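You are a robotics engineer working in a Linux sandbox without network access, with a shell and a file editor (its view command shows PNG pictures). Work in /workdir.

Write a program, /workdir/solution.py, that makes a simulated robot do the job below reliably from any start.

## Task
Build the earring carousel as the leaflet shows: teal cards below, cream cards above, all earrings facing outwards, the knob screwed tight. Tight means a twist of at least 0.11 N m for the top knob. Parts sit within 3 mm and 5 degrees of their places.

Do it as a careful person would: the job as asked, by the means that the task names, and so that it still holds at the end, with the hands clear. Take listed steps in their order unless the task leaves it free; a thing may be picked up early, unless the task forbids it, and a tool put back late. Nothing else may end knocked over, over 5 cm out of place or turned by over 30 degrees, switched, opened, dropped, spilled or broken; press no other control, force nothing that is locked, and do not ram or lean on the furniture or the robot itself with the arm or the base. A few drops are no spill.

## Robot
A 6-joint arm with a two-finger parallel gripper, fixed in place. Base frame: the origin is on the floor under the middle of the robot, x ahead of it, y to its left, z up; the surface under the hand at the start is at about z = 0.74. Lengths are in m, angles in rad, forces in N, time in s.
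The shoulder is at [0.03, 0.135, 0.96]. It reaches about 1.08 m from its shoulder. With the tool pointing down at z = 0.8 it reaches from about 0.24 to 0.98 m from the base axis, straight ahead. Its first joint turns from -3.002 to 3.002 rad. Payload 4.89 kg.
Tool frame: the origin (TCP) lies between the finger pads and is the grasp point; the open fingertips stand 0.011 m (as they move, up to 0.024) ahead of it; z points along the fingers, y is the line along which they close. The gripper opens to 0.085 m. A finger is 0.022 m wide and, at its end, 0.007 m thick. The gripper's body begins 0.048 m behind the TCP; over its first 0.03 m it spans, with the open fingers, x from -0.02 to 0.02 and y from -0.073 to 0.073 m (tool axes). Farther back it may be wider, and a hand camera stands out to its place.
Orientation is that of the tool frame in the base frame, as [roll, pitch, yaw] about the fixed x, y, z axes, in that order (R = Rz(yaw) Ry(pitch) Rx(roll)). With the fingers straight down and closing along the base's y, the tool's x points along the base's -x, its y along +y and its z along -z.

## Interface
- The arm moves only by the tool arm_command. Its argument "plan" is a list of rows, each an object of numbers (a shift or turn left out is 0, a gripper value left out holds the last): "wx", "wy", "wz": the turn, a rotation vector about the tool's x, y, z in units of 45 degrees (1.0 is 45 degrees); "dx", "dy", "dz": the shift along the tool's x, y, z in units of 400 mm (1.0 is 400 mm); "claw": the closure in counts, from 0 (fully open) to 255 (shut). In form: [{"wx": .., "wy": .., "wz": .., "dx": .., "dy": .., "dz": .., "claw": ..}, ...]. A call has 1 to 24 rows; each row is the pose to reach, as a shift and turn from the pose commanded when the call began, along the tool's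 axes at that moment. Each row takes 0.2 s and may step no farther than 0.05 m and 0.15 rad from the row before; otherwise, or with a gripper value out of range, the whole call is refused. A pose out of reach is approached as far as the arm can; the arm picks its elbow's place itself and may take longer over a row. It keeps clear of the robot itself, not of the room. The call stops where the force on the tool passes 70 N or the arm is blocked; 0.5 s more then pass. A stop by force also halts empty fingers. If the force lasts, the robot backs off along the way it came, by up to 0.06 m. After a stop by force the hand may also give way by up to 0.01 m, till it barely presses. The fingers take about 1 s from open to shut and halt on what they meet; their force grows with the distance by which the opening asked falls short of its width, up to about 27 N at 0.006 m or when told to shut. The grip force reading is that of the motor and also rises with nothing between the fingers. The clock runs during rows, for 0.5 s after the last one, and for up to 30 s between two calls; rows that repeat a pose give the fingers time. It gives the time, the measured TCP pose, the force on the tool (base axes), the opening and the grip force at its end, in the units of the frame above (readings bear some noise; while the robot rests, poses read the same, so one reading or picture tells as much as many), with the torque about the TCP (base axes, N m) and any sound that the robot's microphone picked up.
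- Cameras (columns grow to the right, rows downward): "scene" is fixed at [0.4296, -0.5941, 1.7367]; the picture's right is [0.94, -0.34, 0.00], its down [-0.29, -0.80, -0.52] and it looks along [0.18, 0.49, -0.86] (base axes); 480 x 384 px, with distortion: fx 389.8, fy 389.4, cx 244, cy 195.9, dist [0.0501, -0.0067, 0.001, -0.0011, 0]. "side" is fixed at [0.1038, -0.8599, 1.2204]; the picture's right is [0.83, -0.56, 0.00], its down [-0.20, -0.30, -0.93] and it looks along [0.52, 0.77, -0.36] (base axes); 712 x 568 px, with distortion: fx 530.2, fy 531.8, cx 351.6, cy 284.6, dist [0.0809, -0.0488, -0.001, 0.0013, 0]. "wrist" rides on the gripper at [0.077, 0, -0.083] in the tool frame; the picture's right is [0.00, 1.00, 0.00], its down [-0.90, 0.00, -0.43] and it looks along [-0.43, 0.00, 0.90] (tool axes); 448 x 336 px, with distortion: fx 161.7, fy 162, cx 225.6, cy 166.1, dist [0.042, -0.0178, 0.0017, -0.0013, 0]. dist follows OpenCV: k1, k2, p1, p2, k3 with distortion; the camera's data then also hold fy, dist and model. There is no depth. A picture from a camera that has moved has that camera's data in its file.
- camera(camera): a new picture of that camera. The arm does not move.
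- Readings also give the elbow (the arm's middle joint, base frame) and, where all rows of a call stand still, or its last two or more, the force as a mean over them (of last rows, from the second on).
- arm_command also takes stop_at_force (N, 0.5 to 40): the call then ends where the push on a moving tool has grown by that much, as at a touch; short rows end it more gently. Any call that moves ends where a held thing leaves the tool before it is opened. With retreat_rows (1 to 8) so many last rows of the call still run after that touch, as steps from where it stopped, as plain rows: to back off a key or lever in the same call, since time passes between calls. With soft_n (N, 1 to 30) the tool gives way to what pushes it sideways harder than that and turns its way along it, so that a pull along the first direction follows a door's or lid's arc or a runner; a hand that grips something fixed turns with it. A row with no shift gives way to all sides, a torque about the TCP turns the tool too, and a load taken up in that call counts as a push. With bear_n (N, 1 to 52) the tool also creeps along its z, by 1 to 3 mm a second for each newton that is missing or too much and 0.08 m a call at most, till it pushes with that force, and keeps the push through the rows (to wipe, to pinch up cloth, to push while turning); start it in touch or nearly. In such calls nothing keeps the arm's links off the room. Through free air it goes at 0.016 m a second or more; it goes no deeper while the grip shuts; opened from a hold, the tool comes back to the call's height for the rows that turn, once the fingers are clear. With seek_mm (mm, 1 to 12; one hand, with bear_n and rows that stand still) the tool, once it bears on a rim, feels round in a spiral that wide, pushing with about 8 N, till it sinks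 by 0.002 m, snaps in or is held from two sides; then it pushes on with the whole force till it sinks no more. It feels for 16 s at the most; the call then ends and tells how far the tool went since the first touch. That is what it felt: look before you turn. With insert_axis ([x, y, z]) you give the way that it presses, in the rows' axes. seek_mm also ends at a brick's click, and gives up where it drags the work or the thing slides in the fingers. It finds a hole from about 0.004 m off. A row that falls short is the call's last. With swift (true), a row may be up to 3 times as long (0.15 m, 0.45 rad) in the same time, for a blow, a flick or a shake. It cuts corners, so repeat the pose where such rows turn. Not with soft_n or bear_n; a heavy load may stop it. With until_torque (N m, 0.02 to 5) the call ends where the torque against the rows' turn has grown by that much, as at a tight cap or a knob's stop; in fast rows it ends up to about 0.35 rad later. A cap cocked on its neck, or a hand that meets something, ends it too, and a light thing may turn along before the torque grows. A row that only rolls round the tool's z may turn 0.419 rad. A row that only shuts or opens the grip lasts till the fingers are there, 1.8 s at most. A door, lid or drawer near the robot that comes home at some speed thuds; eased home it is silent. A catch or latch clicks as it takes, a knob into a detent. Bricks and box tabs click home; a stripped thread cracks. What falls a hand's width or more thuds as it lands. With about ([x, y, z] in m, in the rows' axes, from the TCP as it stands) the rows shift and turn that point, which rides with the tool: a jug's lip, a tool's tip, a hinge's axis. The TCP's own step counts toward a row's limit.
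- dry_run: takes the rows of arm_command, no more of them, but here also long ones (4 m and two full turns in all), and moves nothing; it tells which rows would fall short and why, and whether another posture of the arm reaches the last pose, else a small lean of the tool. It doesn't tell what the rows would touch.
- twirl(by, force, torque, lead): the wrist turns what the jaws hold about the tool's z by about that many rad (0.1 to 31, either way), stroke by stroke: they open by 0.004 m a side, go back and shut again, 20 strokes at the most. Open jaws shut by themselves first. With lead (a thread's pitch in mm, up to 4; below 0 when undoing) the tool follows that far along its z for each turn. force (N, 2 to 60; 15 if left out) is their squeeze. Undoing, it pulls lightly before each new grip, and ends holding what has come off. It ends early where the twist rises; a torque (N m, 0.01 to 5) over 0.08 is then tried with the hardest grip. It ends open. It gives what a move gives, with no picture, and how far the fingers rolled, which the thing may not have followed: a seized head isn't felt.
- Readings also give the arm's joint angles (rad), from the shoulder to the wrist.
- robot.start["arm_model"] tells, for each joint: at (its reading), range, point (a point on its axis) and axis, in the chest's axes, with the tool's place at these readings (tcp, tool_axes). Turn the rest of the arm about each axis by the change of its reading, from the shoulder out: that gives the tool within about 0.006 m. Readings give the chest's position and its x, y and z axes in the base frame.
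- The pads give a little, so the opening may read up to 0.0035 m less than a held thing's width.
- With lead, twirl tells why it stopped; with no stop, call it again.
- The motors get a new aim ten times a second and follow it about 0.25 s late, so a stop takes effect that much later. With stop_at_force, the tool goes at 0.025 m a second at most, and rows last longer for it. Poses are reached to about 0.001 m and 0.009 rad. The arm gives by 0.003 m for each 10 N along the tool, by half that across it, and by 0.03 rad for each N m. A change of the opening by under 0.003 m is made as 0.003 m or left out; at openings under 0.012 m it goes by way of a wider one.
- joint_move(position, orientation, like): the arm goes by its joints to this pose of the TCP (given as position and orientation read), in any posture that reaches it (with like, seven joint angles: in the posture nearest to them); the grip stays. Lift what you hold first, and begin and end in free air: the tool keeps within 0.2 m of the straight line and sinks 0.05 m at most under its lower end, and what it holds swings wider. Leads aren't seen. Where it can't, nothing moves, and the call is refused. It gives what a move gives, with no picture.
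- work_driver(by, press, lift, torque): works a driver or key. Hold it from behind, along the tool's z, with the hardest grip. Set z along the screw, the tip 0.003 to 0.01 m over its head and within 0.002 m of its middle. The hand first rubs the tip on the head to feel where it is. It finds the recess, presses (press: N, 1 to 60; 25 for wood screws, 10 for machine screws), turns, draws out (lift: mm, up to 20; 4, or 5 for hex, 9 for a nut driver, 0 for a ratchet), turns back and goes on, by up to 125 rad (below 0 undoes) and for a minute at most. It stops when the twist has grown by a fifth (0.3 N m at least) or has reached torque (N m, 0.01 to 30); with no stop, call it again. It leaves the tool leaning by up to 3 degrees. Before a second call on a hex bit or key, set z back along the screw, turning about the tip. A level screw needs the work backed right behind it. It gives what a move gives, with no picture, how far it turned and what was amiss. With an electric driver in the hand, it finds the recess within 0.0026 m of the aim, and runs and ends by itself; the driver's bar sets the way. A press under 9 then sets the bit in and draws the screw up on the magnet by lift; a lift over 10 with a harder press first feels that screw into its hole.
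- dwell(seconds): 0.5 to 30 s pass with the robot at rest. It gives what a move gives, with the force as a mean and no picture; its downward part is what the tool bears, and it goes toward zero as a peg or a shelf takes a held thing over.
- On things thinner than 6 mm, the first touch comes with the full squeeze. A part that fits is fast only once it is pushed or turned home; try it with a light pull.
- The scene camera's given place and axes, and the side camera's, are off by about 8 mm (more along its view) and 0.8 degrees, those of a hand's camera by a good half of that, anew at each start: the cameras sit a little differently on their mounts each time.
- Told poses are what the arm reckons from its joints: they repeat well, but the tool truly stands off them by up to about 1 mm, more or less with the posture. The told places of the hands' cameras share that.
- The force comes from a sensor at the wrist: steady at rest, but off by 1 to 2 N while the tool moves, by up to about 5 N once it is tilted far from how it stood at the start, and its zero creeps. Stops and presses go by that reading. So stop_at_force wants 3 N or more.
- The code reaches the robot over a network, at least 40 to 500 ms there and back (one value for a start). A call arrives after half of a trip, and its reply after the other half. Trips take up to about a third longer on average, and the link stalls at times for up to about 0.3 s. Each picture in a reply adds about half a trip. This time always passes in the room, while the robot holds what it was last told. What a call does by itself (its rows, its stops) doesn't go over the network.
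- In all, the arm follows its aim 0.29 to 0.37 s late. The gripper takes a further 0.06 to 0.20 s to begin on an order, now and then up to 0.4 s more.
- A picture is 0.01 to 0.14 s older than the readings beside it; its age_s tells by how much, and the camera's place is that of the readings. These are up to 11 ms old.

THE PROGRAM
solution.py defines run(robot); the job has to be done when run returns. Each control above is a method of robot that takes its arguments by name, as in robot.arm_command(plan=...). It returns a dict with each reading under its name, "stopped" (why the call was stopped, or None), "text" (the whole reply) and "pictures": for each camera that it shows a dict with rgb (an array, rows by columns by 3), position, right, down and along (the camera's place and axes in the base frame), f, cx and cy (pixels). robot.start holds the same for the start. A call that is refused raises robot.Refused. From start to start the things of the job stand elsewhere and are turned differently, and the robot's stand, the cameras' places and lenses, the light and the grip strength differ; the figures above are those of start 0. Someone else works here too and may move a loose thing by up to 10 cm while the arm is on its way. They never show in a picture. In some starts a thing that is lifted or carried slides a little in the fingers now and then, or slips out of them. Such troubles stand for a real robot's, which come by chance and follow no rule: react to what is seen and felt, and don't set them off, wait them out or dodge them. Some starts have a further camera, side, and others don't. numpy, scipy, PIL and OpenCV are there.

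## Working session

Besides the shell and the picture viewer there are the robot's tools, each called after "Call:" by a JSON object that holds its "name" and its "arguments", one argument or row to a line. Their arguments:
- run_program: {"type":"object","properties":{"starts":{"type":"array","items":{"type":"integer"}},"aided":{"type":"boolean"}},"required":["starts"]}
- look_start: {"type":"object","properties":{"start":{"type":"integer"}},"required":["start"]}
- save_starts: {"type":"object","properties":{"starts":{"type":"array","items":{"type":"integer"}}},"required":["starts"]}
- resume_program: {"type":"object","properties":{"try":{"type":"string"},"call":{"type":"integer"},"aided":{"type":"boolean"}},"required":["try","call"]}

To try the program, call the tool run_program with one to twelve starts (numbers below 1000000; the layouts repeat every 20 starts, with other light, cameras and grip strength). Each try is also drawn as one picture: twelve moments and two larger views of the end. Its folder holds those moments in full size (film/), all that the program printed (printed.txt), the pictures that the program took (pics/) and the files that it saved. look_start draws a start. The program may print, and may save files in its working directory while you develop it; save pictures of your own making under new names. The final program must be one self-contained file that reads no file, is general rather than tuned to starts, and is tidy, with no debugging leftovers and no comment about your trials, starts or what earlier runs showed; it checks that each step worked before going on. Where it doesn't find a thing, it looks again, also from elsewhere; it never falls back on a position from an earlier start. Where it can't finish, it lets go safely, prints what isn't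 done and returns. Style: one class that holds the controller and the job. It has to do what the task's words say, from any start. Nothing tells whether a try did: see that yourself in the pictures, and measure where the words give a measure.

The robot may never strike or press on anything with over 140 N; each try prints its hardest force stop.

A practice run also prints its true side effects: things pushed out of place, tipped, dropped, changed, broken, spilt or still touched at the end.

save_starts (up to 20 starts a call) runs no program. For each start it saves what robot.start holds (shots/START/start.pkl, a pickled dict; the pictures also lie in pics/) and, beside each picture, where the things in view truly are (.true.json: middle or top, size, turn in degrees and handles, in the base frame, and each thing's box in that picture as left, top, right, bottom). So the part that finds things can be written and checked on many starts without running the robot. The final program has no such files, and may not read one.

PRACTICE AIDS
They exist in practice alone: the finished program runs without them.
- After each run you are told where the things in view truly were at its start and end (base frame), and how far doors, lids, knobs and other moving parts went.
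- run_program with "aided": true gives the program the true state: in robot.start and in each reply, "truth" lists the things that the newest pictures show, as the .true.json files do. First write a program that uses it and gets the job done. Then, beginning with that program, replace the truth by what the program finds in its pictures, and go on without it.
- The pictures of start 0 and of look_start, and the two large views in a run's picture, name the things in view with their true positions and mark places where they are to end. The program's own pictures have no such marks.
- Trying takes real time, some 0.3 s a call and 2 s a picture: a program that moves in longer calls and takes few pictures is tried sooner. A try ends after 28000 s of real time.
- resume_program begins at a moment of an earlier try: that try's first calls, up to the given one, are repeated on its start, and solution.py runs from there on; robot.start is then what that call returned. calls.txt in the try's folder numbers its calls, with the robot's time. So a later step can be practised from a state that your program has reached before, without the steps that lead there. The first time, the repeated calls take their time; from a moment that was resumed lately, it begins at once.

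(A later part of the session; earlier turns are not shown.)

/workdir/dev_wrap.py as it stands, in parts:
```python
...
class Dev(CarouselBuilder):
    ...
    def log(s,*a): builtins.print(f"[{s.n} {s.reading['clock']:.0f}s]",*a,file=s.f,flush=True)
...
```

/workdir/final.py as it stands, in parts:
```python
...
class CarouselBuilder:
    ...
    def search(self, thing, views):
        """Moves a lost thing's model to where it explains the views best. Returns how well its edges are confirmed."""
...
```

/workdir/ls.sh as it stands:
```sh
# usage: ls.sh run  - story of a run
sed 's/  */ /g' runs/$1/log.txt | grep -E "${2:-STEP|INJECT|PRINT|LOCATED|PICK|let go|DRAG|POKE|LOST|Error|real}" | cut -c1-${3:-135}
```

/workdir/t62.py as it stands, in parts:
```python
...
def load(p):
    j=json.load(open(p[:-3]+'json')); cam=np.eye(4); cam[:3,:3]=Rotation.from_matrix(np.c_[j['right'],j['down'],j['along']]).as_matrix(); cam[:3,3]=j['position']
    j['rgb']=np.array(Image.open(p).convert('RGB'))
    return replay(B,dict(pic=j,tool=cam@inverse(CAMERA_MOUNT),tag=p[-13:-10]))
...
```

Call:
{"name": "resume_program", "arguments": {
  "try": "072_start7313",
  "call": 255,
  "aided": true
}}

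```text
start 7313: the program ran to its end; ended at 1916 s after 478 calls; force stops 0; side effects: none; picture: runs/073_start7313/film.png
truly, at the start (base frame, m): carousel foot middle [0.636, -0.115, 0.842], turned 17.0 degrees; bearing ring middle [0.883, 0.186, 0.745], turned -119.0 degrees; spacer tube middle [0.907, -0.067, 0.767], turned -18.0 degrees; large tier middle [0.611, 0.109, 0.76], turned -112.0 degrees; earring card middle [0.78, 0.196, 0.782], turned -83.0 degrees; earring card middle [0.805, -0.007, 0.782], turned -83.0 degrees; earring card middle [0.839, -0.29, 0.782], turned -92.0 degrees; earring card middle [0.836, -0.358, 0.782], turned -92.0 degrees; small tier middle [0.669, -0.335, 0.775], turned 168.0 degrees; earring card middle [0.788, 0.128, 0.782], turned -83.0 degrees; earring card middle [0.814, -0.074, 0.782], turned -83.0 degrees; earring card middle [0.842, -0.222, 0.782], turned -92.0 degrees; earring card middle [0.83, -0.494, 0.782], turned -92.0 degrees; top knob middle [0.629, -0.454, 0.749], turned 80.0 degrees; earring card middle [0.797, 0.061, 0.782], turned -83.0 degrees; card rack middle [0.799, 0.061, 0.751], turned -83.0 degrees
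truly, at the end (base frame, m): carousel foot middle [0.66, -0.164, 0.842], turned 18.0 degrees; bearing ring middle [0.66, -0.163, 0.761], turned -138.0 degrees; spacer tube middle [0.66, -0.163, 0.834], turned -8.0 degrees; large tier middle [0.66, -0.163, 0.786], turned -144.0 degrees; earring card middle [0.708, -0.127, 0.806], turned 126.0 degrees; earring card middle [0.625, -0.114, 0.806], turned -144.0 degrees; earring card middle [0.695, -0.212, 0.806], turned 36.0 degrees; earring card middle [0.61, -0.198, 0.806], turned -54.0 degrees; small tier middle [0.66, -0.164, 0.896], turned 126.0 degrees; earring card middle [0.787, 0.128, 0.782], turned -83.0 degrees; earring card middle [0.813, -0.074, 0.782], turned -83.0 degrees; earring card middle [0.842, -0.222, 0.782], turned -92.0 degrees; earring card middle [0.83, -0.494, 0.782], turned -92.0 degrees; top knob middle [0.66, -0.164, 0.941], turned 90.0 degrees; earring card middle [0.833, -0.426, 0.782], turned -92.0 degrees; card rack middle [0.838, -0.358, 0.751], turned -92.0 degrees
Setback at the small tier: the teal card is not seen in its place.
Setback at the small tier: the teal card is not seen in its place.
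Setback at the small tier: the teal card is not seen in its place.
Setback at cream card 1: ufunc 'multiply' did not contain a loop with signature matching types (dtype('<U32'), dtype('<U32')) -> None.
Setback at cream card 1: ufunc 'multiply' did not contain a loop with signature matching types (dtype('<U32'), dtype('<U32')) -> None.
Setback at cream card 1: ufunc 'multiply' did not contain a loop with signature matching types (dtype('<U32'), dtype('<U32')) -> None.
Setback at cream card 1: ufunc 'multiply' did not contain a loop with signature matching types (dtype('<U32'), dtype('<U32')) -> None.
Setback at cream card 1: ufunc 'multiply' did not contain a loop with signature matching types (dtype('<U32'), dtype('<U32')) -> None.
Setback at cream card 1: ufunc 'multiply' did not contain a loop with signature matching types (dtype('<U32'), dtype('<U32')) -> None.
Setback at cream card 1: ufunc 'multiply' did not contain a loop with signature matching types (dtype('<U32'), dtype('<U32')) -> None.
Setback at cream card 1: ufunc 'multiply' did not contain a loop with signature matching types (dtype('<U32'), dtype('<U32')) -> None.
Not done: cream card 1, cream card 2, cream card 3, cream card 4, the check of the cream cards, the last check of the teal cards
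```

```bash
cd /workdir; grep -n "TEAL\|CREAM" src/*.py; grep -n -A14 "BUG" runs/073_start7313/log.txt | head -30; python3 - <<'E'
import ast,collections
t=ast.parse(open('/workdir/final.py').read())
c=collections.Counter()
for n in t.body:
    if isinstance(n,ast.Assign):
        for x in n.targets:
            for y in ast.walk(x):
                if isinstance(y,ast.Name): c[y.id]+=1
    elif isinstance(n,(ast.FunctionDef,ast.ClassDef)):
        c[n.name]+=1
        if isinstance(n,ast.ClassDef):
            for m in n.body:
                if isinstance(m,ast.FunctionDef): c['.'+m.name]+=1
print([k for k,v in c.items() if v>1])
E
```

```text
src/b_vision.py:7:CREAM = unit(np.array([1.0, 0.94, 0.8]))
src/b_vision.py:18:    "cream": (lambda c: np.linalg.norm(np.cross(c, CREAM), axis=-1) - 0.3 * c @ CREAM, 4),
src/c_arm.py:34:TEAL, CREAM = ("teal", "large tier"), ("cream", "small tier")
src/e_job.py:559:            self.review(*TEAL)
src/e_job.py:561:        self.review(*TEAL)
src/e_job.py:570:                 *[(f"teal card {k + 1}", partial(self.hang_card, *TEAL)) for k in range(4)],
src/e_job.py:572:                 ("the check of the teal cards", partial(self.review, *TEAL)),
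src/e_job.py:575:                 *[(f"cream card {k + 1}", partial(self.hang_card, *CREAM)) for k in range(4)],
src/e_job.py:576:                 ("the check of the cream cards", partial(self.review, *CREAM)),
src/e_job.py:577:                 ("the last check of the teal cards", partial(self.review, *TEAL))]
213:[441 1864s] BUG Traceback (most recent call last):
214-  File "solution.py", line 2203, in logged
215-    try: step()
216-         ~~~~^^
217-  File "solution.py", line 2028, in hang_card
218-    inverted = card.base and not self.read_card(card)
219-                                 ~~~~~~~~~~~~~~^^^^^^
220-  File "solution.py", line 2225, in read_card
221-    r=super().read_card(card); s.log('  read',r,'pattern',round(pattern(s.lastface),2),'lettering',round(float(lettering(s.lastface)),2)); return r
222-  File "solution.py", line 2003, in read_card
223-    face = self.face(card, self.check_seated(card))
224-                           ~~~~~~~~~~~~~~~~~^^^^^^
225-  File "solution.py", line 2182, in check_seated
226-    r=super().check_seated(thing); s.log('  seated',thing.name,s.fitstr(),s.err(thing)); return r
227-  File "solution.py", line 1941, in check_seated
--
250:[446 1871s] BUG Traceback (most recent call last):
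251-  File "solution.py", line 2203, in logged
252-    try: step()
253-         ~~~~^^
254-  File "solution.py", line 2028, in hang_card
255-    inverted = card.base and not self.read_card(card)
256-                                 ~~~~~~~~~~~~~~^^^^^^
257-  File "solution.py", line 2225, in read_card
258-    r=super().read_card(card); s.log('  read',r,'pattern',round(pattern(s.lastface),2),'lettering',round(float(lettering(s.lastface)),2)); return r
259-  File "solution.py", line 2003, in read_card
260-    face = self.face(card, self.check_seated(card))
261-                           ~~~~~~~~~~~~~~~~~^^^^^^
262-  File "solution.py", line 2182, in check_seated
263-    r=super().check_seated(thing); s.log('  seated',thing.name,s.fitstr(),s.err(thing)); return r
['CREAM']
```

```bash
cd /workdir; sh ls.sh 073_start7313 "PRINT|LOCATED|MOVED|STEP|PICK|seated|read" 190 | head -90
```

```text
[0 555s] STEP 9 the small tier
[9 574s] seated small tier 205/224 move [0. 0.1 0.5 0. 0. 0. ] err [-0.2 -0.2 0.4] yaw 0.1 tilt 0
[19 598s] PRINT Setback at the small tier: the teal card is not seen in its place.
[27 617s] LOCATED teal card at [603.3 23. 1. ] lean 90 x_up 1.00 top -10 base None err [ 0.3 -0. -0.6] yaw -5.0 tilt 90
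[27 617s] PICK small tier tilt 30 gyaw 22.5 roll -0.0 span 0.38 gaps [20. 20. 20. 20. 20. 20. 20.]
[105 857s] PICK teal card tilt 0 gyaw -90.0 roll -1.6 span 0.62 gaps [20. 20. 20. 20. 20. 8.3 20. ]
[131 918s] seated teal card 39/39 move [ 0.1 -0.4 -0.2 0. 0.9 -0.1] err [-1.7 -0.8 0.4] yaw 0.3 tilt 1
[131 918s] read True pattern 0.45 lettering 0.95
[134 924s] seated teal card 38/39 move [ 0.2 0.3 -0.4 -0.1 2. -0. ] err [ 2.1 -1. 0.4] yaw 0.6 tilt 3
[147 963s] seated teal card 32/33 move [-0.2 -1. -0.2 0.2 1.7 -0.3] err [ 0.9 7.6 -5.6] yaw 1.2 tilt 17
[150 970s] seated teal card 39/39 move [ 0.1 0. -0.2 0.3 1.3 0.1] err [1.3 1.7 0.4] yaw 0.5 tilt 3
[156 983s] PICK small tier tilt 0 gyaw 0.0 roll -0.3 span 0.45 gaps [20. 20. 20. 20. 20. 20. 20.]
[179 1034s] seated small tier 209/228 move [0. 0. 0.3 0. 0. 0. ] err [-0.1 0. 0.4] yaw 0.2 tilt 0
[182 1041s] seated teal card 39/39 move [ 0.1 -0.3 -0.2 0.1 0.9 0.1] err [-1.5 -1. 0.4] yaw 0.1 tilt 1
[185 1047s] seated teal card 37/39 move [ 0.2 1. -0.4 -0.1 2.2 0.1] err [ 2.6 -0.4 0.4] yaw 0.3 tilt 3
[198 1087s] PRINT Setback at the small tier: the teal card is not seen in its place.
[204 1105s] seated teal card 39/39 move [ 0.1 -0.5 -0.2 0.2 1. 0. ] err [-1.9 -0.7 0.4] yaw 0.4 tilt 1
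[207 1111s] seated teal card 38/39 move [ 0.2 0.7 -0.5 -0. 2.3 0. ] err [ 2.2 -0.7 0.4] yaw 0.6 tilt 3
[217 1140s] LOCATED teal card at [ 680.4 -155.6 71.8] lean 18 x_up -0.05 top -118 base None err [-1.6 1.4 0.2] yaw 1.2 tilt 17
[217 1140s] PICK small tier tilt -40 gyaw -112.5 roll 2.0 span 0.39 gaps [20. 20. 20. 20. 20. 20. 20.]
[233 1179s] PICK teal card tilt 58 gyaw 90.0 roll -1.9 span 0.49 gaps [20. 20. 10.8 20. 20. 20. 20. ]
[240 1196s] MOVED large tier [0.637, -0.114, 0.786] -127.0 0 -> [0.637, -0.114, 0.814] -127.0 1 tool [0.6691, -0.174, 0.8818]
[240 1196s] MOVED earring card [0.673, -0.067, 0.807] 143.0 1 -> [0.674, -0.066, 0.833] 143.0 3 tool [0.6691, -0.174, 0.8818]
[240 1196s] MOVED earring card [0.588, -0.078, 0.806] -127.0 3 -> [0.589, -0.078, 0.833] -127.0 3 tool [0.6691, -0.174, 0.8818]
[240 1196s] MOVED earring card [0.6, -0.163, 0.806] -37.0 3 -> [0.601, -0.162, 0.835] -37.0 2 tool [0.6691, -0.174, 0.8818]
[242 1198s] MOVED carousel foot [0.637, -0.114, 0.842] 17.0 0 -> [0.638, -0.107, 0.842] 14.0 0 tool [0.6781, -0.1579, 0.8875]
[242 1198s] MOVED bearing ring [0.637, -0.114, 0.761] -138.0 0 -> [0.638, -0.107, 0.761] -141.0 0 tool [0.6781, -0.1579, 0.8875]
[242 1198s] MOVED large tier [0.637, -0.114, 0.814] -127.0 1 -> [0.638, -0.107, 0.816] -122.0 2 tool [0.6781, -0.1579, 0.8875]
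[242 1198s] MOVED earring card [0.674, -0.066, 0.833] 143.0 3 -> [0.67, -0.056, 0.835] 148.0 4 tool [0.6781, -0.1579, 0.8875]
[242 1198s] MOVED earring card [0.589, -0.078, 0.833] -127.0 3 -> [0.587, -0.076, 0.838] -122.0 1 tool [0.6781, -0.1579, 0.8875]
[242 1198s] MOVED earring card [0.601, -0.162, 0.835] -37.0 2 -> [0.608, -0.157, 0.836] -32.0 3 tool [0.6781, -0.1579, 0.8875]
[281 1304s] PRINT Setback at the small tier: the teal card is not seen in its place.
[287 1322s] seated teal card 39/39 move [ 0.1 0.8 -0.2 -0.3 1.1 -0.1] err [-0.3 -1.7 0.4] yaw -0.1 tilt 3
[290 1328s] seated teal card 39/39 move [ 0.2 -1.4 -0.4 0.1 2.1 -0.3] err [-0.1 -2.8 0.4] yaw 0.6 tilt 3
[297 1344s] LOCATED teal card at [ 596.4 -250.8 1. ] lean 90 x_up 1.00 top -46 base None err [ 0.4 0.2 -0.6] yaw 19.0 tilt 90
[348 1491s] PICK teal card tilt 0 gyaw 90.0 roll 1.6 span 0.64 gaps [20. 20. 20. 20. 20. 8.2 20. ]
[368 1543s] seated teal card 39/39 move [ 0.1 -0.4 -0.2 -0.1 0.9 -0.1] err [-0.8 1.8 0.4] yaw 0.0 tilt 3
[368 1543s] read True pattern 0.49 lettering 0.94
[371 1549s] seated teal card 39/39 move [ 0.1 -1. -0.3 0. 1.5 -0.1] err [2.4 0.8 0.4] yaw -0.2 tilt 3
[377 1562s] PICK small tier tilt 0 gyaw 90.0 roll -1.9 span 0.45 gaps [20. 20. 20. 20. 20. 20. 20.]
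[400 1615s] seated small tier 207/224 move [-0. 0.1 0.7 0. 0. -0. ] err [0.4 0.8 0.4] yaw 0.2 tilt 0
[404 1626s] seated teal card 38/39 move [ 0.2 0.9 -0.4 -0.1 2.4 -0. ] err [-1.6 -2.9 0.4] yaw 0.1 tilt 3
[407 1632s] seated teal card 39/39 move [ 0.2 -0.8 -0.6 0.1 2.9 -0.2] err [ 1.3 -2.8 0.4] yaw 0.1 tilt 3
[411 1643s] seated teal card 39/39 move [ 0.2 -0.4 -0.4 0. 2. -0.1] err [-0.6 1.4 0.4] yaw 0.1 tilt 3
[414 1650s] seated teal card 39/39 move [ 0.2 -1.4 -0.4 0.1 2. -0.2] err [3.6 0.7 0.4] yaw -0.1 tilt 3
[414 1650s] STEP 10 the knob
[414 1650s] PICK knob tilt 0 gyaw 22.5 roll -1.2 span 0.62 gaps [20. 20. 20. 20. 20. 12. 20.]
[438 1857s] seated knob 25/42 move [ 0.1 -0. 0.2 0. 0. 0. ] err [0.5 0.1 0.4] yaw 0.0 tilt 0
[438 1857s] STEP 11 cream card 1
 inverted = card.base and not self.read_card(card)
 File "solution.py", line 2225, in read_card
 r=super().read_card(card); s.log(' read',r,'pattern',round(pattern(s.lastface),2),'lettering',round(float(lettering(s.lastface)),2)); return r
 File "solution.py", line 2003, in read_card
 face = self.face(card, self.check_seated(card))
 File "solution.py", line 2182, in check_seated
 r=super().check_seated(thing); s.log(' seated',thing.name,s.fitstr(),s.err(thing)); return r
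 File "solution.py", line 1941, in check_seated
 motion, confirmed, expected = self.fit([thing], views[-1:], spread, (6, 3, 2, 2))
 r=super().fit(group,views,spread,reaches,pivot); s.lastfit=r; s.pivot=group[0].pose if pivot is None else pivot; return r
 values, confirmed, expected = align(sights, np.asarray(spread)[free], reaches)
[441 1864s] PRINT Setback at cream card 1: ufunc 'multiply' did not contain a loop with signature matching types (dtype('<U32'), dtype('<U32')) -> None.
 inverted = card.base and not self.read_card(card)
 File "solution.py", line 2225, in read_card
 r=super().read_card(card); s.log(' read',r,'pattern',round(pattern(s.lastface),2),'lettering',round(float(lettering(s.lastface)),2)); return r
 File "solution.py", line 2003, in read_card
 face = self.face(card, self.check_seated(card))
 File "solution.py", line 2182, in check_seated
 r=super().check_seated(thing); s.log(' seated',thing.name,s.fitstr(),s.err(thing)); return r
 File "solution.py", line 1941, in check_seated
 motion, confirmed, expected = self.fit([thing], views[-1:], spread, (6, 3, 2, 2))
 r=super().fit(group,views,spread,reaches,pivot); s.lastfit=r; s.pivot=group[0].pose if pivot is None else pivot; return r
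 values, confirmed, expected = align(sights, np.asarray(spread)[free], reaches)
[446 1871s] PRINT Setback at cream card 1: ufunc 'multiply' did not contain a loop with signature matching types (dtype('<U32'), dtype('<U32')) -> None.
 inverted = card.base and not self.read_card(card)
 File "solution.py", line 2225, in read_card
 r=super().read_card(card); s.log(' read',r,'pattern',round(pattern(s.lastface),2),'lettering',round(float(lettering(s.lastface)),2)); return r
 File "solution.py", line 2003, in read_card
 face = self.face(card, self.check_seated(card))
 File "solution.py", line 2182, in check_seated
 r=super().check_seated(thing); s.log(' seated',thing.name,s.fitstr(),s.err(thing)); return r
 File "solution.py", line 1941, in check_seated
 motion, confirmed, expected = self.fit([thing], views[-1:], spread, (6, 3, 2, 2))
 r=super().fit(group,views,spread,reaches,pivot); s.lastfit=r; s.pivot=group[0].pose if pivot is None else pivot; return r
 values, confirmed, expected = align(sights, np.asarray(spread)[free], reaches)
[451 1878s] PRINT Setback at cream card 1: ufunc 'multiply' did not contain a loop with signature matching types (dtype('<U32'), dtype('<U32')) -> None.
 inverted = card.base and not self.read_card(card)
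 File "solution.py", line 2225, in read_card
 r=super().read_card(card); s.log(' read',r,'pattern',round(pattern(s.lastface),2),'lettering',round(float(lettering(s.lastface)),2)); return r
 File "solution.py", line 2003, in read_card
 face = self.face(card, self.check_seated(card))
```

```bash
cd /workdir; sed -i 's/^TEAL, CREAM = /LOWER, UPPER = /' src/c_arm.py; sed -i 's/\*TEAL/*LOWER/; s/\*CREAM/*UPPER/' src/e_job.py; grep -n "LOWER\|UPPER\b" src/*.py | head -12; awk -F'[][ ]' '$2>=134 && $2<=150' runs/073_start7313/log.txt | cut -c1-200; grep -n "MOVED carousel" runs/073_start7313/log.txt | cut -c1-200; sed -n 300,483p src/d_see.py
```

```text
src/c_arm.py:34:LOWER, UPPER = ("teal", "large tier"), ("cream", "small tier")
src/e_job.py:559:            self.review(*LOWER)
src/e_job.py:561:        self.review(*LOWER)
src/e_job.py:570:                 *[(f"teal card {k + 1}", partial(self.hang_card, *LOWER)) for k in range(4)],
src/e_job.py:572:                 ("the check of the teal cards", partial(self.review, *LOWER)),
src/e_job.py:575:                 *[(f"cream card {k + 1}", partial(self.hang_card, *UPPER)) for k in range(4)],
src/e_job.py:576:                 ("the check of the cream cards", partial(self.review, *UPPER)),
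src/e_job.py:577:                 ("the last check of the teal cards", partial(self.review, *LOWER))]
[134 924s]   measure foot v [20] True 117/150 move [ 0.2 -0.1  0.   0.   0.   0.4] err [-0.2 -0.4 -0.1] yaw 0.0 tilt 0
[134 924s]   seated teal card 38/39 move [ 0.2  0.3 -0.4 -0.1  2.  -0. ] err [ 2.1 -1.   0.4] yaw 0.6 tilt 3
[138 934s]   measure foot v [21] False 85/151 move [ 0.5 -0.1  0.   0.   0.  -0.3] err [-0.2 -0.4 -0.1] yaw 0.0 tilt 0
[143 949s]   measure foot v [22] True 110/158 move [0.5 0.  0.  0.  0.  0.1] err [ 0.2 -0.4 -0.1] yaw 0.0 tilt 0
[147 963s]   measure foot v [23] True 129/169 move [-0.7 -0.3  0.   0.   0.  -0.3] err [-0.5 -0.7 -0.1] yaw 0.0 tilt 0
[147 963s]   seated teal card 32/33 move [-0.2 -1.  -0.2  0.2  1.7 -0.3] err [ 0.9  7.6 -5.6] yaw 1.2 tilt 17
[150 970s]   measure foot v [24] True 105/143 move [ 0.3 -0.   0.   0.   0.   0.3] err [-0.2 -0.7 -0.1] yaw 0.0 tilt 0
[150 970s]   seated teal card 39/39 move [ 0.1  0.  -0.2  0.3  1.3  0.1] err [1.3 1.7 0.4] yaw 0.5 tilt 3
109:[242 1198s]    MOVED carousel foot [0.637, -0.114, 0.842] 17.0 0 -> [0.638, -0.107, 0.842] 14.0 0 tool [0.6781, -0.1579, 0.8875]
    def confirm(self, thing):
        """Measures a rack or the foot afresh, with the turn of its top tier. Returns whether it is about in place."""
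        tiers = [rider for rider in self.riders(thing) if "tier" in rider.name]
        shown = max(tiers, key=lambda tier: tier.pose[2, 3], default=thing)
        views = []
        for _ in range(2):
            views.append(self.look_at([shown], 0.26, views))
        if tiers:
            self.measure(thing, views, LOOSE * [1, 1, 0, 0, 0, 0], 0.25)
            self.scan_yaw(shown, views, 0.35)
        return self.measure(thing, views, least=0.4)

    def find_again(self, thing):
        """Finds a rack or the foot when it is not where it was: first nearby, then all over the table."""
        views = []
        for attempt in range(4):
            if attempt < 2:
                views += [self.look_at([thing], 0.36, views)]
            else:
                views += self.sweep(attempt / 4)
            score, pose = self.spot(thing, views)
            if score > 0.35:
                yaw = heading(thing.pose) + (thing.name == "rack") * wrap(heading(pose) - heading(thing.pose), np.pi)
                self.displace(thing, shift(*pose[:3, 3]) @ turn(z=yaw) @ inverse(thing.pose))
                thing.lost = False
                if self.confirm(thing):
                    return
        thing.lost = True
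        raise RuntimeError(f"the {thing.name} is nowhere to be seen")

    def weigh_pixels(self, view, thing):
        """Notes in a view how much each pixel speaks for or against a lost thing, and what may hide it there."""
        view.camera = self.camera(view)
        eye, lines = view.camera[:3, 3], sight_lines(view) @ view.camera[:3, :3].T

        def cells_at(height):
            return cells_of(eye + lines * (height - eye[2]) / np.minimum(lines[..., 2:], -1e-3))

        foreign = depth_within(self.table_top())[cells_at(self.table)] < 4 * MM
        for height in np.arange(self.table + 0.04, eye[2], 0.04):
            foreign |= ((self.clutter_gap < 0) & (self.clutter_top > height))[cells_at(height)]
        rival = np.maximum(view.table, 0.85 * foreign)
        view.depth = np.full(view.valid.shape, np.inf)
        for other in self.things:
            if not other.lost and other is not self.held:
                depth = depth_image(view, other.model, inverse(view.camera) @ other.pose)
                material = other.model.solids[0].material
                alike = resemblance(view.rgb, material) if material else 0.8
                rival = np.maximum(rival, alike * ndimage.binary_dilation(np.isfinite(depth), iterations=2))
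                view.depth = np.minimum(view.depth, depth)
        view.evidence = (resemblance(view.rgb, thing.model.solids[0].material) - rival) * view.usable
        view.evidence[[0, -1]] = view.evidence[:, [0, -1]] = 0

    def free_seats(self, carrier, but=None):
        """The empty slots of a rack or tier."""
        cards = [rider for rider in self.riders(carrier)[1:] if rider is not but]
        return [seat for seat in carrier.model.seats
                if all(apart(card.pose, carrier.pose @ seat) > 20 * MM for card in cards)]

    def guesses(self, thing, views):
        """Poses that suit the views, as (pose, freedom, base): at rest on the table, in a slot, on the rod, anyhow."""
        model, random, foot = thing.model, np.random.default_rng(0), self.named("foot")
        eyes = np.vstack([np.tile(view.camera[:3, 3], (np.sum(view.evidence > 0.4), 1)) for view in views])
        lines = np.vstack([sight_lines(view)[view.evidence > 0.4] @ view.camera[:3, :3].T for view in views])
        if len(lines) < 10:
            return

        def seeds(heights):
            chosen = random.integers(len(lines), size=len(heights))
            runs = (heights - eyes[chosen, 2]) / np.minimum(lines[chosen, 2], -0.1)
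            return eyes[chosen] + lines[chosen] * runs[:, None]

        def breed(turns, centres, freedom):
            return best_silhouette(views, model, turns, centres, freedom, self.table), np.array(freedom)

        yaws = Rotation.from_rotvec(random.uniform(0, 2 * np.pi, (3000, 1)) * [0, 0, 1])
        for tip in [-QUARTER] if "card" in thing.name else [0] if "tier" in thing.name else [0, QUARTER]:
            height = apply(resting(model, turn(y=tip), [0, 0, self.table]), model.centre)[2]
            turns = yaws * Rotation.from_rotvec([0, tip, 0])
            yield *breed(turns, seeds(np.full(3000, height)), [1, 1, 0, 0, 0, 1]), None
        if thing.name == "knob":
            # Its outline is much the same from all sides, so only its place is sought.
            yield *breed(yaws, seeds(self.table + 0.22 * random.random(3000)), [1, 1, 1, 0, 0, 0]), None
        else:
            yield *breed(Rotation.random(12000, 0), seeds(self.table + 0.22 * random.random(12000) ** 3), [1] * 6), None
        if "card" in thing.name:
            slots = [(carrier.pose @ seat, np.zeros(6), carrier) for carrier in self.things
                     if hasattr(carrier.model, "seats") for seat in self.free_seats(carrier, thing)]
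            yield from slots
            # A card may also stand cocked, with one corner in a slot.
            cocked = np.array([slot[0] @ shift(0, y, SLOT_DEPTH / 2 + 13 * MM * abs(tilt)) @ turn(x=tilt)
                               for slot in slots for y, tilt in random.uniform(-1, 1, (200, 2)) * [15 * MM, 35 * DEG]])
            yield *breed(Rotation.from_matrix(cocked[:, :3, :3]), cocked[:, :3] @ [*model.centre, 1], [1] * 6), None
        else:
            heights = random.uniform(SEAT_HEIGHT[thing.name], foot.model.height, (3000, 1)) * [0, 0, 1]
            yield *breed(yaws, foot.pose[:3, 3] + model.centre + heights, [0, 0, 1, 0, 0, 1]), foot

    def search(self, thing, views):
        """Moves a lost thing's model to where it explains the views best. Returns how well its edges are confirmed."""
        def worth(pose):
            turns, centres = Rotation.from_matrix(pose[None, :3, :3]), apply(pose, [thing.model.centre])
            return np.ravel(silhouette_worth(views, thing.model, turns, centres, self.table))

        best = 0.0, 0.0, thing.pose, None
        for pose, freedom, base in list(self.guesses(thing, views)):
            if worth(pose)[0] < max(0.2 * worth(pose)[1], 1e-4) or np.linalg.norm(pose[:3, 3] - self.shoulder) > 1.1:
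                continue
            thing.pose = pose
            near = sorted(views, key=lambda view: -self.showing(view, thing))[:3]
            if "tier" in thing.name:
                self.scan_yaw(thing, near[:2])
            spread = np.where(freedom, [3 * MM] * 3 + [5 * DEG] * 3, [0.5 * MM] * 2 + [0, 0, 0, 0.5 * DEG])
            motion, confirmed, expected = self.fit([thing], near, spread, (4, 3, 2, 2), shift(*middle(thing)))
            share = confirmed / (expected + 5)
            merit = worth(motion @ thing.pose)[0] * (0.3 + share) * (0.85 if freedom[:3].all() else 1)
            if merit > best[0]:
                best = merit, share, motion @ thing.pose, base
        thing.pose, thing.base = best[2:]
        return best[1]

    def locate(self, thing):
        """Finds a loose part, however it has come to lie: first near where it was, then all over the table."""
        before, views, share = thing.pose, [], 0.0
        below = resting(thing.model, np.eye(4), [*middle(thing)[:2], self.table])
        for attempt in range(12):
            if share < 0.2:
                share, thing.pose, thing.base = 0.0, below, None
            if attempt in (4, 8) and share < 0.4:
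                new = self.sweep(attempt / 16)
            else:
                new = [self.look_at([thing], (0.19 if share else 0.27) + thing.model.radius, views[-2:])]
            for view in new:
                self.weigh_pixels(view, thing)
            views += new
            aimed, share = middle(thing), self.search(thing, views)
            steady = attempt and len(new) == 1 and np.linalg.norm(middle(thing) - aimed) < 40 * MM
            if steady and share > 0.72 - 0.045 * attempt:
                thing.lost = False
                self.orient(thing, views[-2:], before)
                return
        thing.pose, thing.base = below, None
        raise RuntimeError(f"the {thing.name} is nowhere to be seen")

    def face(self, card, view):
        """The front of a card as a view shows it: log colours against its ground colour, nan where it is not seen."""
        pose = inverse(self.camera(view)) @ self.fit([card], [view], SLACK, (4, 2, 2))[0] @ card.pose
        eye = inverse(pose)[:3, 3]
        points = np.array(list(product([1], np.arange(-23, 24, 2), np.arange(3, 66, 2)))) * MM
        pixels = project(view, apply(pose, points))
        seen = pick_pixels(view.valid, pixels) & unhidden(points, eye, pose, self.in_the_way(view, card), 2 * MM)
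        if seen.sum() < 100 or unit(eye - card.model.centre)[0] < 0.25:
            return np.full((24, 32, 3), np.nan)
        colours = np.log(np.maximum(colours_at(view, pixels[None])[0], 0) + 10)
        return np.where(seen[:, None], colours - np.median(colours[seen], axis=0), np.nan).reshape(24, 32, 3)

    def orient(self, thing, views, before):
        """Settles which end of a loose part is its top and which side of a card its front. Outlines can't tell."""
        if "tier" in thing.name or thing.base:
            return
        poses, merits = [thing.pose @ half for half in turned_over(thing.model)], []
        for thing.pose in poses:
            if "card" in thing.name:
                faces = [face for face in (self.face(thing, view) for view in views) if np.isfinite(face).any()]
                merit = max(((pattern(face) > PRINTED) * (1 + lettering(face)) - 0.5 for face in faces), default=0.0)
                merits.append(merit - 0.02 * np.linalg.norm(step_between(before, thing.pose)[3:]))
            else:
                merits.append(0.01 * thing.pose[2, 2] + (thing.name == "knob") * self.hole_shows(thing, views))
        thing.pose = poses[np.argmax(merits)]

    def hole_shows(self, knob, views):
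        """Above zero if the views show the knob's hole where it should be, or no hole on its top."""
        total = 0.0
        for view, (height, sign) in product(views, [(0.0, -1), (knob.model.height, 1)]):
            pose = inverse(self.camera(view)) @ knob.pose @ shift(z=height)
            if sign * unit(inverse(pose)[:3, 3])[2] > 0.25:
                rings = [cylinder(radius, 0, 0) for radius in (1, 8)]
                inner, outer = (np.median(colours_at(view, project(view, apply(pose, ring))[None])) for ring in rings)
                total += sign * (inner / outer - 0.75)
        return total

    def find_lost(self):
        for thing in sorted(self.things, key=lambda thing: -thing.model.extent):
            if thing.lost:
                self.find_again(thing) if thing.name in ("foot", "rack") else self.locate(thing)
```

```bash
cd /workdir; cat show.py; python3 show.py 2 3 073_start7313:21 073_start7313:22 073_start7313:23 073_start7313:24 073_start7313:20 073_start7313:29; sed -n 1,175p src/d_see.py
```

```text
exec(open('off.py').read())
# usage: show.py scale cols run:k[:x0,y0,w,h] ...
sc=float(sys.argv[1]); cols=int(sys.argv[2]); ims=[]; cache={}
for a in sys.argv[3:]:
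    p=a.split(':'); 
    if p[0] not in cache: cache[p[0]]=restore(p[0])
    B=cache[p[0]]; k=int(p[1].rstrip('r')); setstate(B,B.L['views'][k]); v=view(B,k)
    im=draw(B,v,scale=sc) if not p[1].endswith('r') else cv2.resize(np.clip(v.rgb,0,255).astype(np.uint8),None,fx=sc,fy=sc,interpolation=cv2.INTER_CUBIC)
    if len(p)>2: x,y,w,h=(int(int(q)*sc) for q in p[2].split(',')); im=im[y:y+h,x:x+w].copy()
    cv2.putText(im,a[:3]+a[9:].split(':')[0]+':'+p[1],(3,14),0,0.5,(255,255,0),1); ims.append(im)
montage(ims,cols,'v/a.png')

    # -------------------------------------------------------------------------------------------- seeing

    def snap(self):
        """A picture from the hand's camera. Things in whose place it shows bare table are marked as lost."""
        view = pinhole(self.robot.camera(camera="wrist")["pictures"]["wrist"])
        view.tool = self.tool()
        view.hand = hand_shape(round(np.clip(self.reading["width"], 0, FULL_OPENING) / MM))
        view.usable = view.valid & ~ndimage.binary_dilation(cover(view, view.hand, inverse(self.mount)), iterations=10)
        view.rgb *= self.gains
        view.table = bare_table(view.rgb, view.usable)
        if self.held:
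            self.held.pose = view.tool @ self.in_hand
        for thing in self.things:
            if not (thing.base or thing.lost or thing is self.held) and apart(view.tool, thing.pose, 3) < 0.4:
                pixels = self.surface(view, thing)
                # Glare on brass can look like the table.
                most = 0.7 if thing.model.solids[0].material == "brass" else 0.25
                thing.lost = len(pixels) > 30 and pick_pixels(view.table, pixels).mean() > most
        self.last_view = view
        return view

    def camera(self, view):
        return view.tool @ self.mount

    def in_the_way(self, view, thing):
        """The hand and the other things that may overlap a thing in a view, with their poses in the camera's frame."""
        into = inverse(self.camera(view))

        def cone(other):
            centre = apply(into @ other.pose, other.model.centre)
            return unit(centre), np.arcsin(min(other.model.extent / np.linalg.norm(centre), 1))

        axis, spread = cone(thing)
        return [(view.hand, inverse(self.mount))] + [
            (other.model, into @ other.pose) for other in self.things
            if other is not thing and not other.lost
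            and np.arccos(min(cone(other)[0] @ axis, 1)) < cone(other)[1] + spread]

    def fit(self, group, views, spread, reaches, pivot=None):
        """Finds the motion of a rigid group of things that suits the views best, without making it.

        spread gives the plausible shift and turn along the pivot's axes. Returns the motion, and the numbers of
        edge points that confirm it and that should have.
        """
        if pivot is None:
            pivot = group[0].pose if leaning(group[0].pose) < 10 * DEG else shift(*middle(group[0]))
        free = np.flatnonzero(spread)

        def motion(values):
            return pivot @ nudge(np.eye(6)[:, free] @ values) @ inverse(pivot)

        def placer(into, pose):
            return lambda values: into @ motion(values) @ pose

        sights = [(view, thing.model, placer(inverse(self.camera(view)), thing.pose), self.in_the_way(view, thing))
                  for view in views for thing in group]
        values, confirmed, expected = align(sights, np.asarray(spread)[free], reaches)
        return motion(values), confirmed, expected

    def surface(self, view, thing):
        return visible_surface(view, thing.model, inverse(self.camera(view)) @ thing.pose, self.in_the_way(view, thing))

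    def colours(self, thing, views):
        """The colours that the views show where a thing is thought to be."""
        pixels = [(view, self.surface(view, thing)) for view in views]
        return np.vstack([np.zeros((0, 3))] + [colours_at(view, p[None])[0] for view, p in pixels if len(p)])

    def showing(self, view, thing):
        """How many edge points of a thing a view shows."""
        pose = inverse(self.camera(view)) @ thing.pose
        return sum(len(edge[0]) for edge in visible_edges(view, thing.model, pose, self.in_the_way(view, thing)))

    def riders(self, thing):
        """A thing and all that stands in or on it."""
        return [thing] + [rider for other in self.things if other.base is thing for rider in self.riders(other)]

    def bearer(self, thing):
        """What stands on the table under a thing; the thing itself if it is loose."""
        return self.bearer(thing.base) if thing.base else thing

    def stands(self, thing):
        """Whether a thing stands properly: a card in a slot, any other part upright on the rod or on the table."""
        on_table = "card" not in thing.name and leaning(thing.pose) < 3 * DEG and thing.pose[2, 3] < self.table + 3 * MM
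        return on_table or thing.base is not None

    def displace(self, thing, motion):
        for rider in self.riders(thing):
            rider.pose = motion @ rider.pose

    def measure(self, thing, views, spread=LOOSE, least=0.55):
        """Corrects a thing's pose from views. Returns whether they show it about where it was thought to be."""
        group = [thing] + [rider for rider in self.riders(thing)[1:] if "card" not in rider.name]
        motion, confirmed, expected = self.fit(group, views, spread, (6, 3, 2, 2))
        if confirmed < least * expected + 6:
            return False
        self.displace(thing, motion)
        return True

    def look_at(self, things, distance=0.22, shun=()):
        """Takes a picture from a clear pose that shows these things well, if it can from another side than shun."""
        focus = np.mean([apply(thing.pose, thing.model.solids[0].centre) for thing in things], axis=0)
        obstacles = self.obstacles(self.held)
        best = np.inf, None
        for scale, yaw, tilt in product((1, 1.3, 1.7, 2.4), np.arange(0, 360, 30) * DEG, np.array([-20, 0, 25]) * DEG):
            camera = hand_at([0, 0, 0], yaw, tilt) @ self.mount @ turn(x=10 * DEG)
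            pose = hand_at(focus - scale * distance * camera[:3, 2] - camera[:3, 3], yaw, tilt)
            stale = any(unit(focus - self.camera(view)[:3, 3]) @ camera[:3, 2] > 0.9 for view in shun)
            cost = 100 * (stale + (scale > 2))
            gaps = (self.gaps(pose, width, obstacles, loaded=True).min() for width in (FULL_OPENING, 20 * MM))
            if cost < best[0] + 50 and self.can_reach(pose) and all(gap > 0.9 * ROOM for gap in gaps):
                view = SimpleNamespace(**{**vars(self.last_view), "tool": pose, "hand": hand_shape(85)})
                fronts = [unit(self.camera(view)[:3, 3] - focus) @ thing.pose[:3, 0]
                          for thing in things if "card" in thing.name and thing.base]
                worth = np.mean([np.log(self.showing(view, thing) + 1) for thing in things]) + 4 * min(fronts + [0.55])
                best = min(best, (cost + self.detour(pose) - worth, pose), key=lambda option: option[0])
        if best[1] is None:
            raise RuntimeError(f"there is no clear view of the {things[0].name}")
        self.travel(best[1], None if self.held else FULL_OPENING)
        return self.snap()

    # -------------------------------------------------------------------------------------------- finding the things

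    def map_table(self, views, height=0.0, masks=None):
        """For each cell at a height over the table: in how many views it lies before bare table, and in any at all."""
        bare, seen = np.zeros(MAP_SIZE), np.zeros(MAP_SIZE)
        for view, mask in zip(views, masks or [view.table for view in views]):
            camera = self.camera(view)
            near = np.linalg.norm(MAP_POINTS - camera[:2, 3], axis=-1) < 1.3 * (camera[2, 3] - self.table - height)
            bare += near & onto_map(view, camera, mask, self.table + height)
            seen += near & onto_map(view, camera, view.usable, self.table + height)
        return bare, seen

    def sweep(self, offset=0.0):
        """Pictures from high above. Places that have turned out not to be over the table are left out."""
        stations = [hand_at([r * np.cos(b), r * np.sin(b), self.table + TALLEST + 0.07], b)
                    for r, step in ((0.46, 36), (0.8, 22)) for b in (np.arange(-4, 4) + offset) * step * DEG]
        stations = [self.within_reach(pose) for pose in stations if abs(heading(pose @ DOWN)) < 85 * DEG]
        stations = list(filter(self.can_reach, stations))
        views = []
        while stations:
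            pose = stations.pop(np.argmin([self.detour(station) for station in stations]))
            bare, seen = self.map_table(views)
            below = np.linalg.norm(MAP_POINTS - pose[:2, 3], axis=-1) < 0.12
            if np.mean(((bare > 0) | (seen == 0))[below]) > 0.3:
                self.travel(pose, None if self.held else FULL_OPENING)
                views.append(self.snap())
        return views

    def spot(self, thing, views):
        """The likeliest place on the table for a thing, as (score, pose). A laden foot is known by its large tier."""
        poses = [(rider, rider.pose) for rider in self.riders(thing)]
        shown = next((rider for rider, _ in poses if rider.name == "large tier"), thing)
        base = shown.model.solids[0]
        bare, seen = self.map_table(views, apply(inverse(thing.pose) @ shown.pose, base.centre)[2])
        taken = np.where(seen > 0, 1 - bare / np.maximum(seen, 1), 1) ** 2
        yaws = np.arange(0, np.pi, 4 * DEG) if thing.name == "rack" else [heading(thing.pose)]
        rest = [other for other in self.things if other.base is None and other is not thing and other is not self.held]

        def rate():
            near = sorted(views, key=lambda view: -len(self.surface(view, shown)) / apart(view.tool, shown.pose, 3))[:4]
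            self.displace(thing, self.fit([shown], near, LOOSE * [1, 1, 0, 0, 0, len(yaws) > 1], (4,))[0])
            colour = likeness(self.colours(shown, near), base.material)
            if colour < 0.2:
                return 0.0, thing.pose
            if "tier" in shown.name:
                self.scan_yaw(shown, near[:2])
            motion, confirmed, expected = self.fit([shown], near, LOOSE, (3, 2, 2))
            return colour * confirmed / (expected + 10), motion @ thing.pose

        found = [(0.0, thing.pose)]
        for point, yaw in footprint_peaks(taken, shown.model, yaws, 6):
            self.displace(thing, shift(*point, self.table) @ turn(z=yaw) @ inverse(thing.pose))
            if not any(overlap(thing, other) for other in rest):
                found.append(rate())
```

View /workdir/v/a.png

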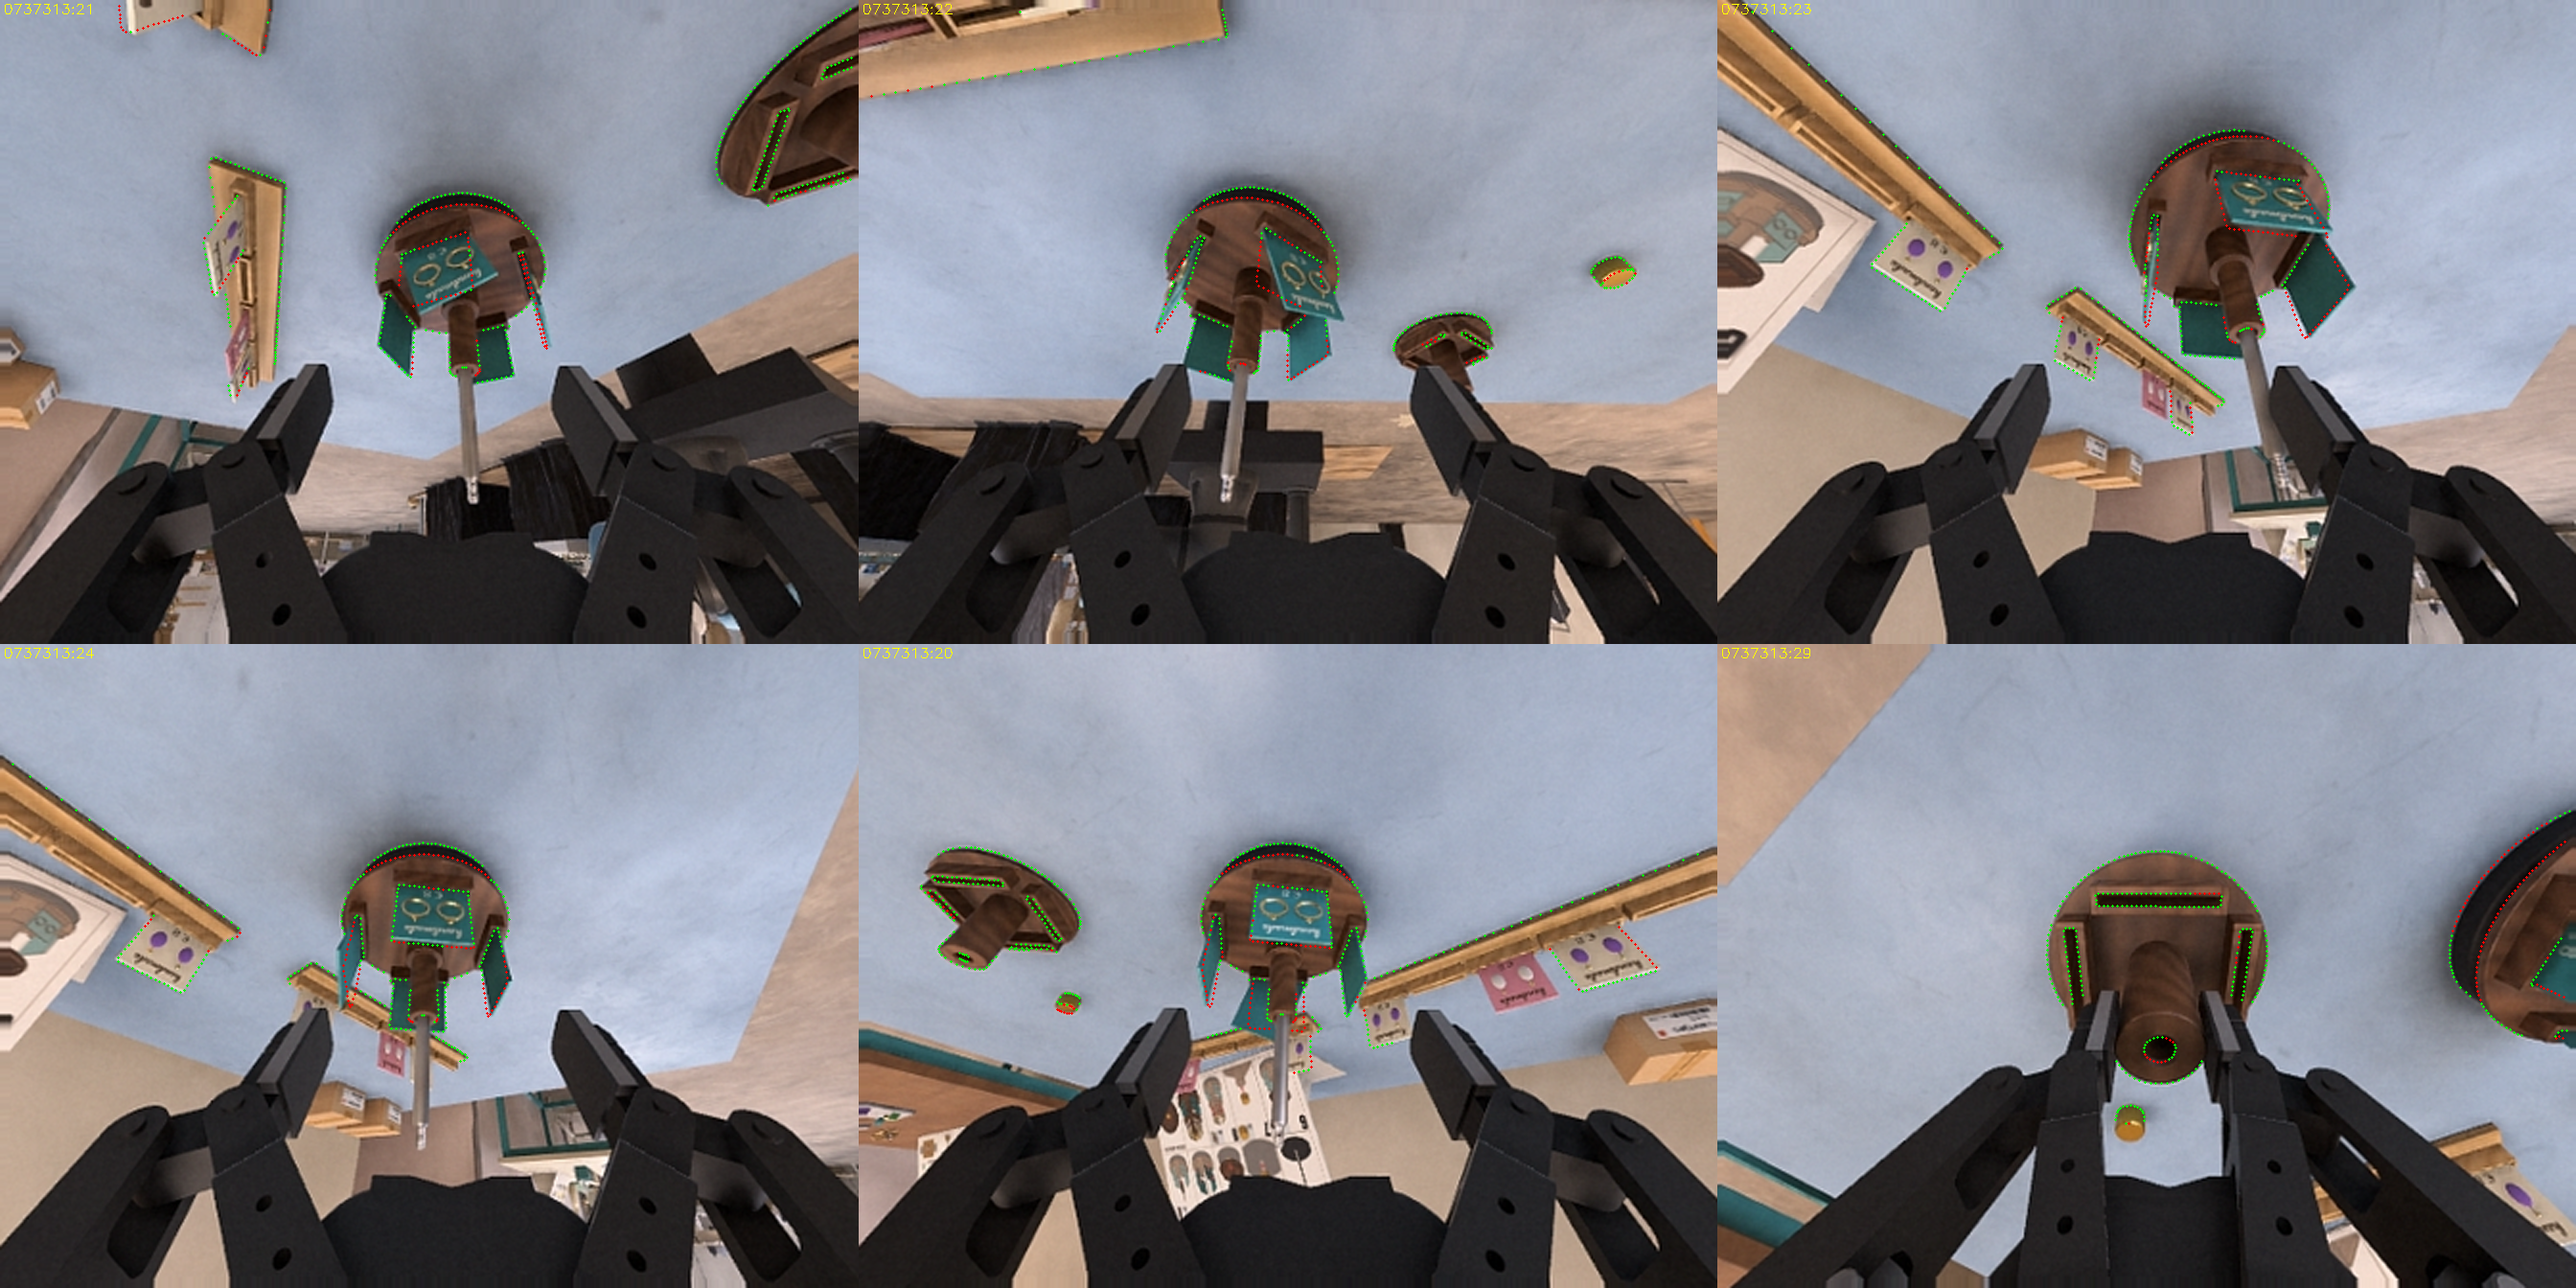

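```bash
cd /workdir; cat > t67.py <<'E'
import glob,re,pickle,collections,numpy as np
S=collections.defaultdict(list)
for f in sorted(glob.glob('runs/0[5-7]*/log.txt')):
    if f<'runs/057': continue
    try: V=pickle.load(open(f[:-7]+'log.pkl','rb'))['views']
    except Exception: continue
    L=open(f).read().split('\n'); 
    for i,l in enumerate(L):
        m=re.search(r'seated (.*?) (\d+)/(\d+) move.*?err \[(.*?)\].*tilt (\d+)',l)
        if not m: continue
        ks=[]
        for p in L[i-1::-1]:
            q=re.search(r'measure .* v \[(\d+)\] ',p)
            if q and V[int(q[1])]['tag']=='look_at':
                if int(q[1]) not in ks: ks.append(int(q[1]))
            elif not re.search('LOST|MOVED|STOP',p): break
        S[m[1]].append((len(ks),int(m[2])/int(m[3]),f[5:-8],ks,m[4],m[5]))
for n,s in S.items():
    r=np.array([x[1] for x in s]); print(n,len(s),collections.Counter(x[0] for x in s),np.percentile(r,[0,1,5,20,50]).round(2))
    for x in s:
        if x[0]>2 and 'card' in n: print('   ',x)
E
python3 t67.py | cut -c1-170 | head -70
```

```text
ring 49 Counter({1: 49}) [0.79 0.79 0.81 0.86 0.93]
large tier 50 Counter({1: 50}) [0.98 0.98 0.99 1.   1.  ]
teal card 621 Counter({1: 619, 2: 1, 3: 1}) [0.65 0.83 0.95 1.   1.  ]
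    (3, 0.9696969696969697, '073_start7313', [23, 22, 21], ' 0.9  7.6 -5.6', '17')
spacer 51 Counter({1: 49, 2: 2}) [0.69 0.69 0.7  0.75 0.82]
small tier 54 Counter({1: 54}) [0.87 0.89 0.91 0.92 0.92]
knob 51 Counter({1: 46, 2: 5}) [0.5  0.5  0.53 0.56 0.62]
cream card 629 Counter({1: 621, 2: 6, 3: 2}) [0.51 0.6  0.76 0.92 0.98]
    (3, 0.7241379310344828, '057_start144', [110, 109, 108], '-1.7 -3.9 -7.3', '18')
    (3, 0.6296296296296297, '057_start149', [98, 97, 96], '-3.6 -0.4  0. ', '3')
```

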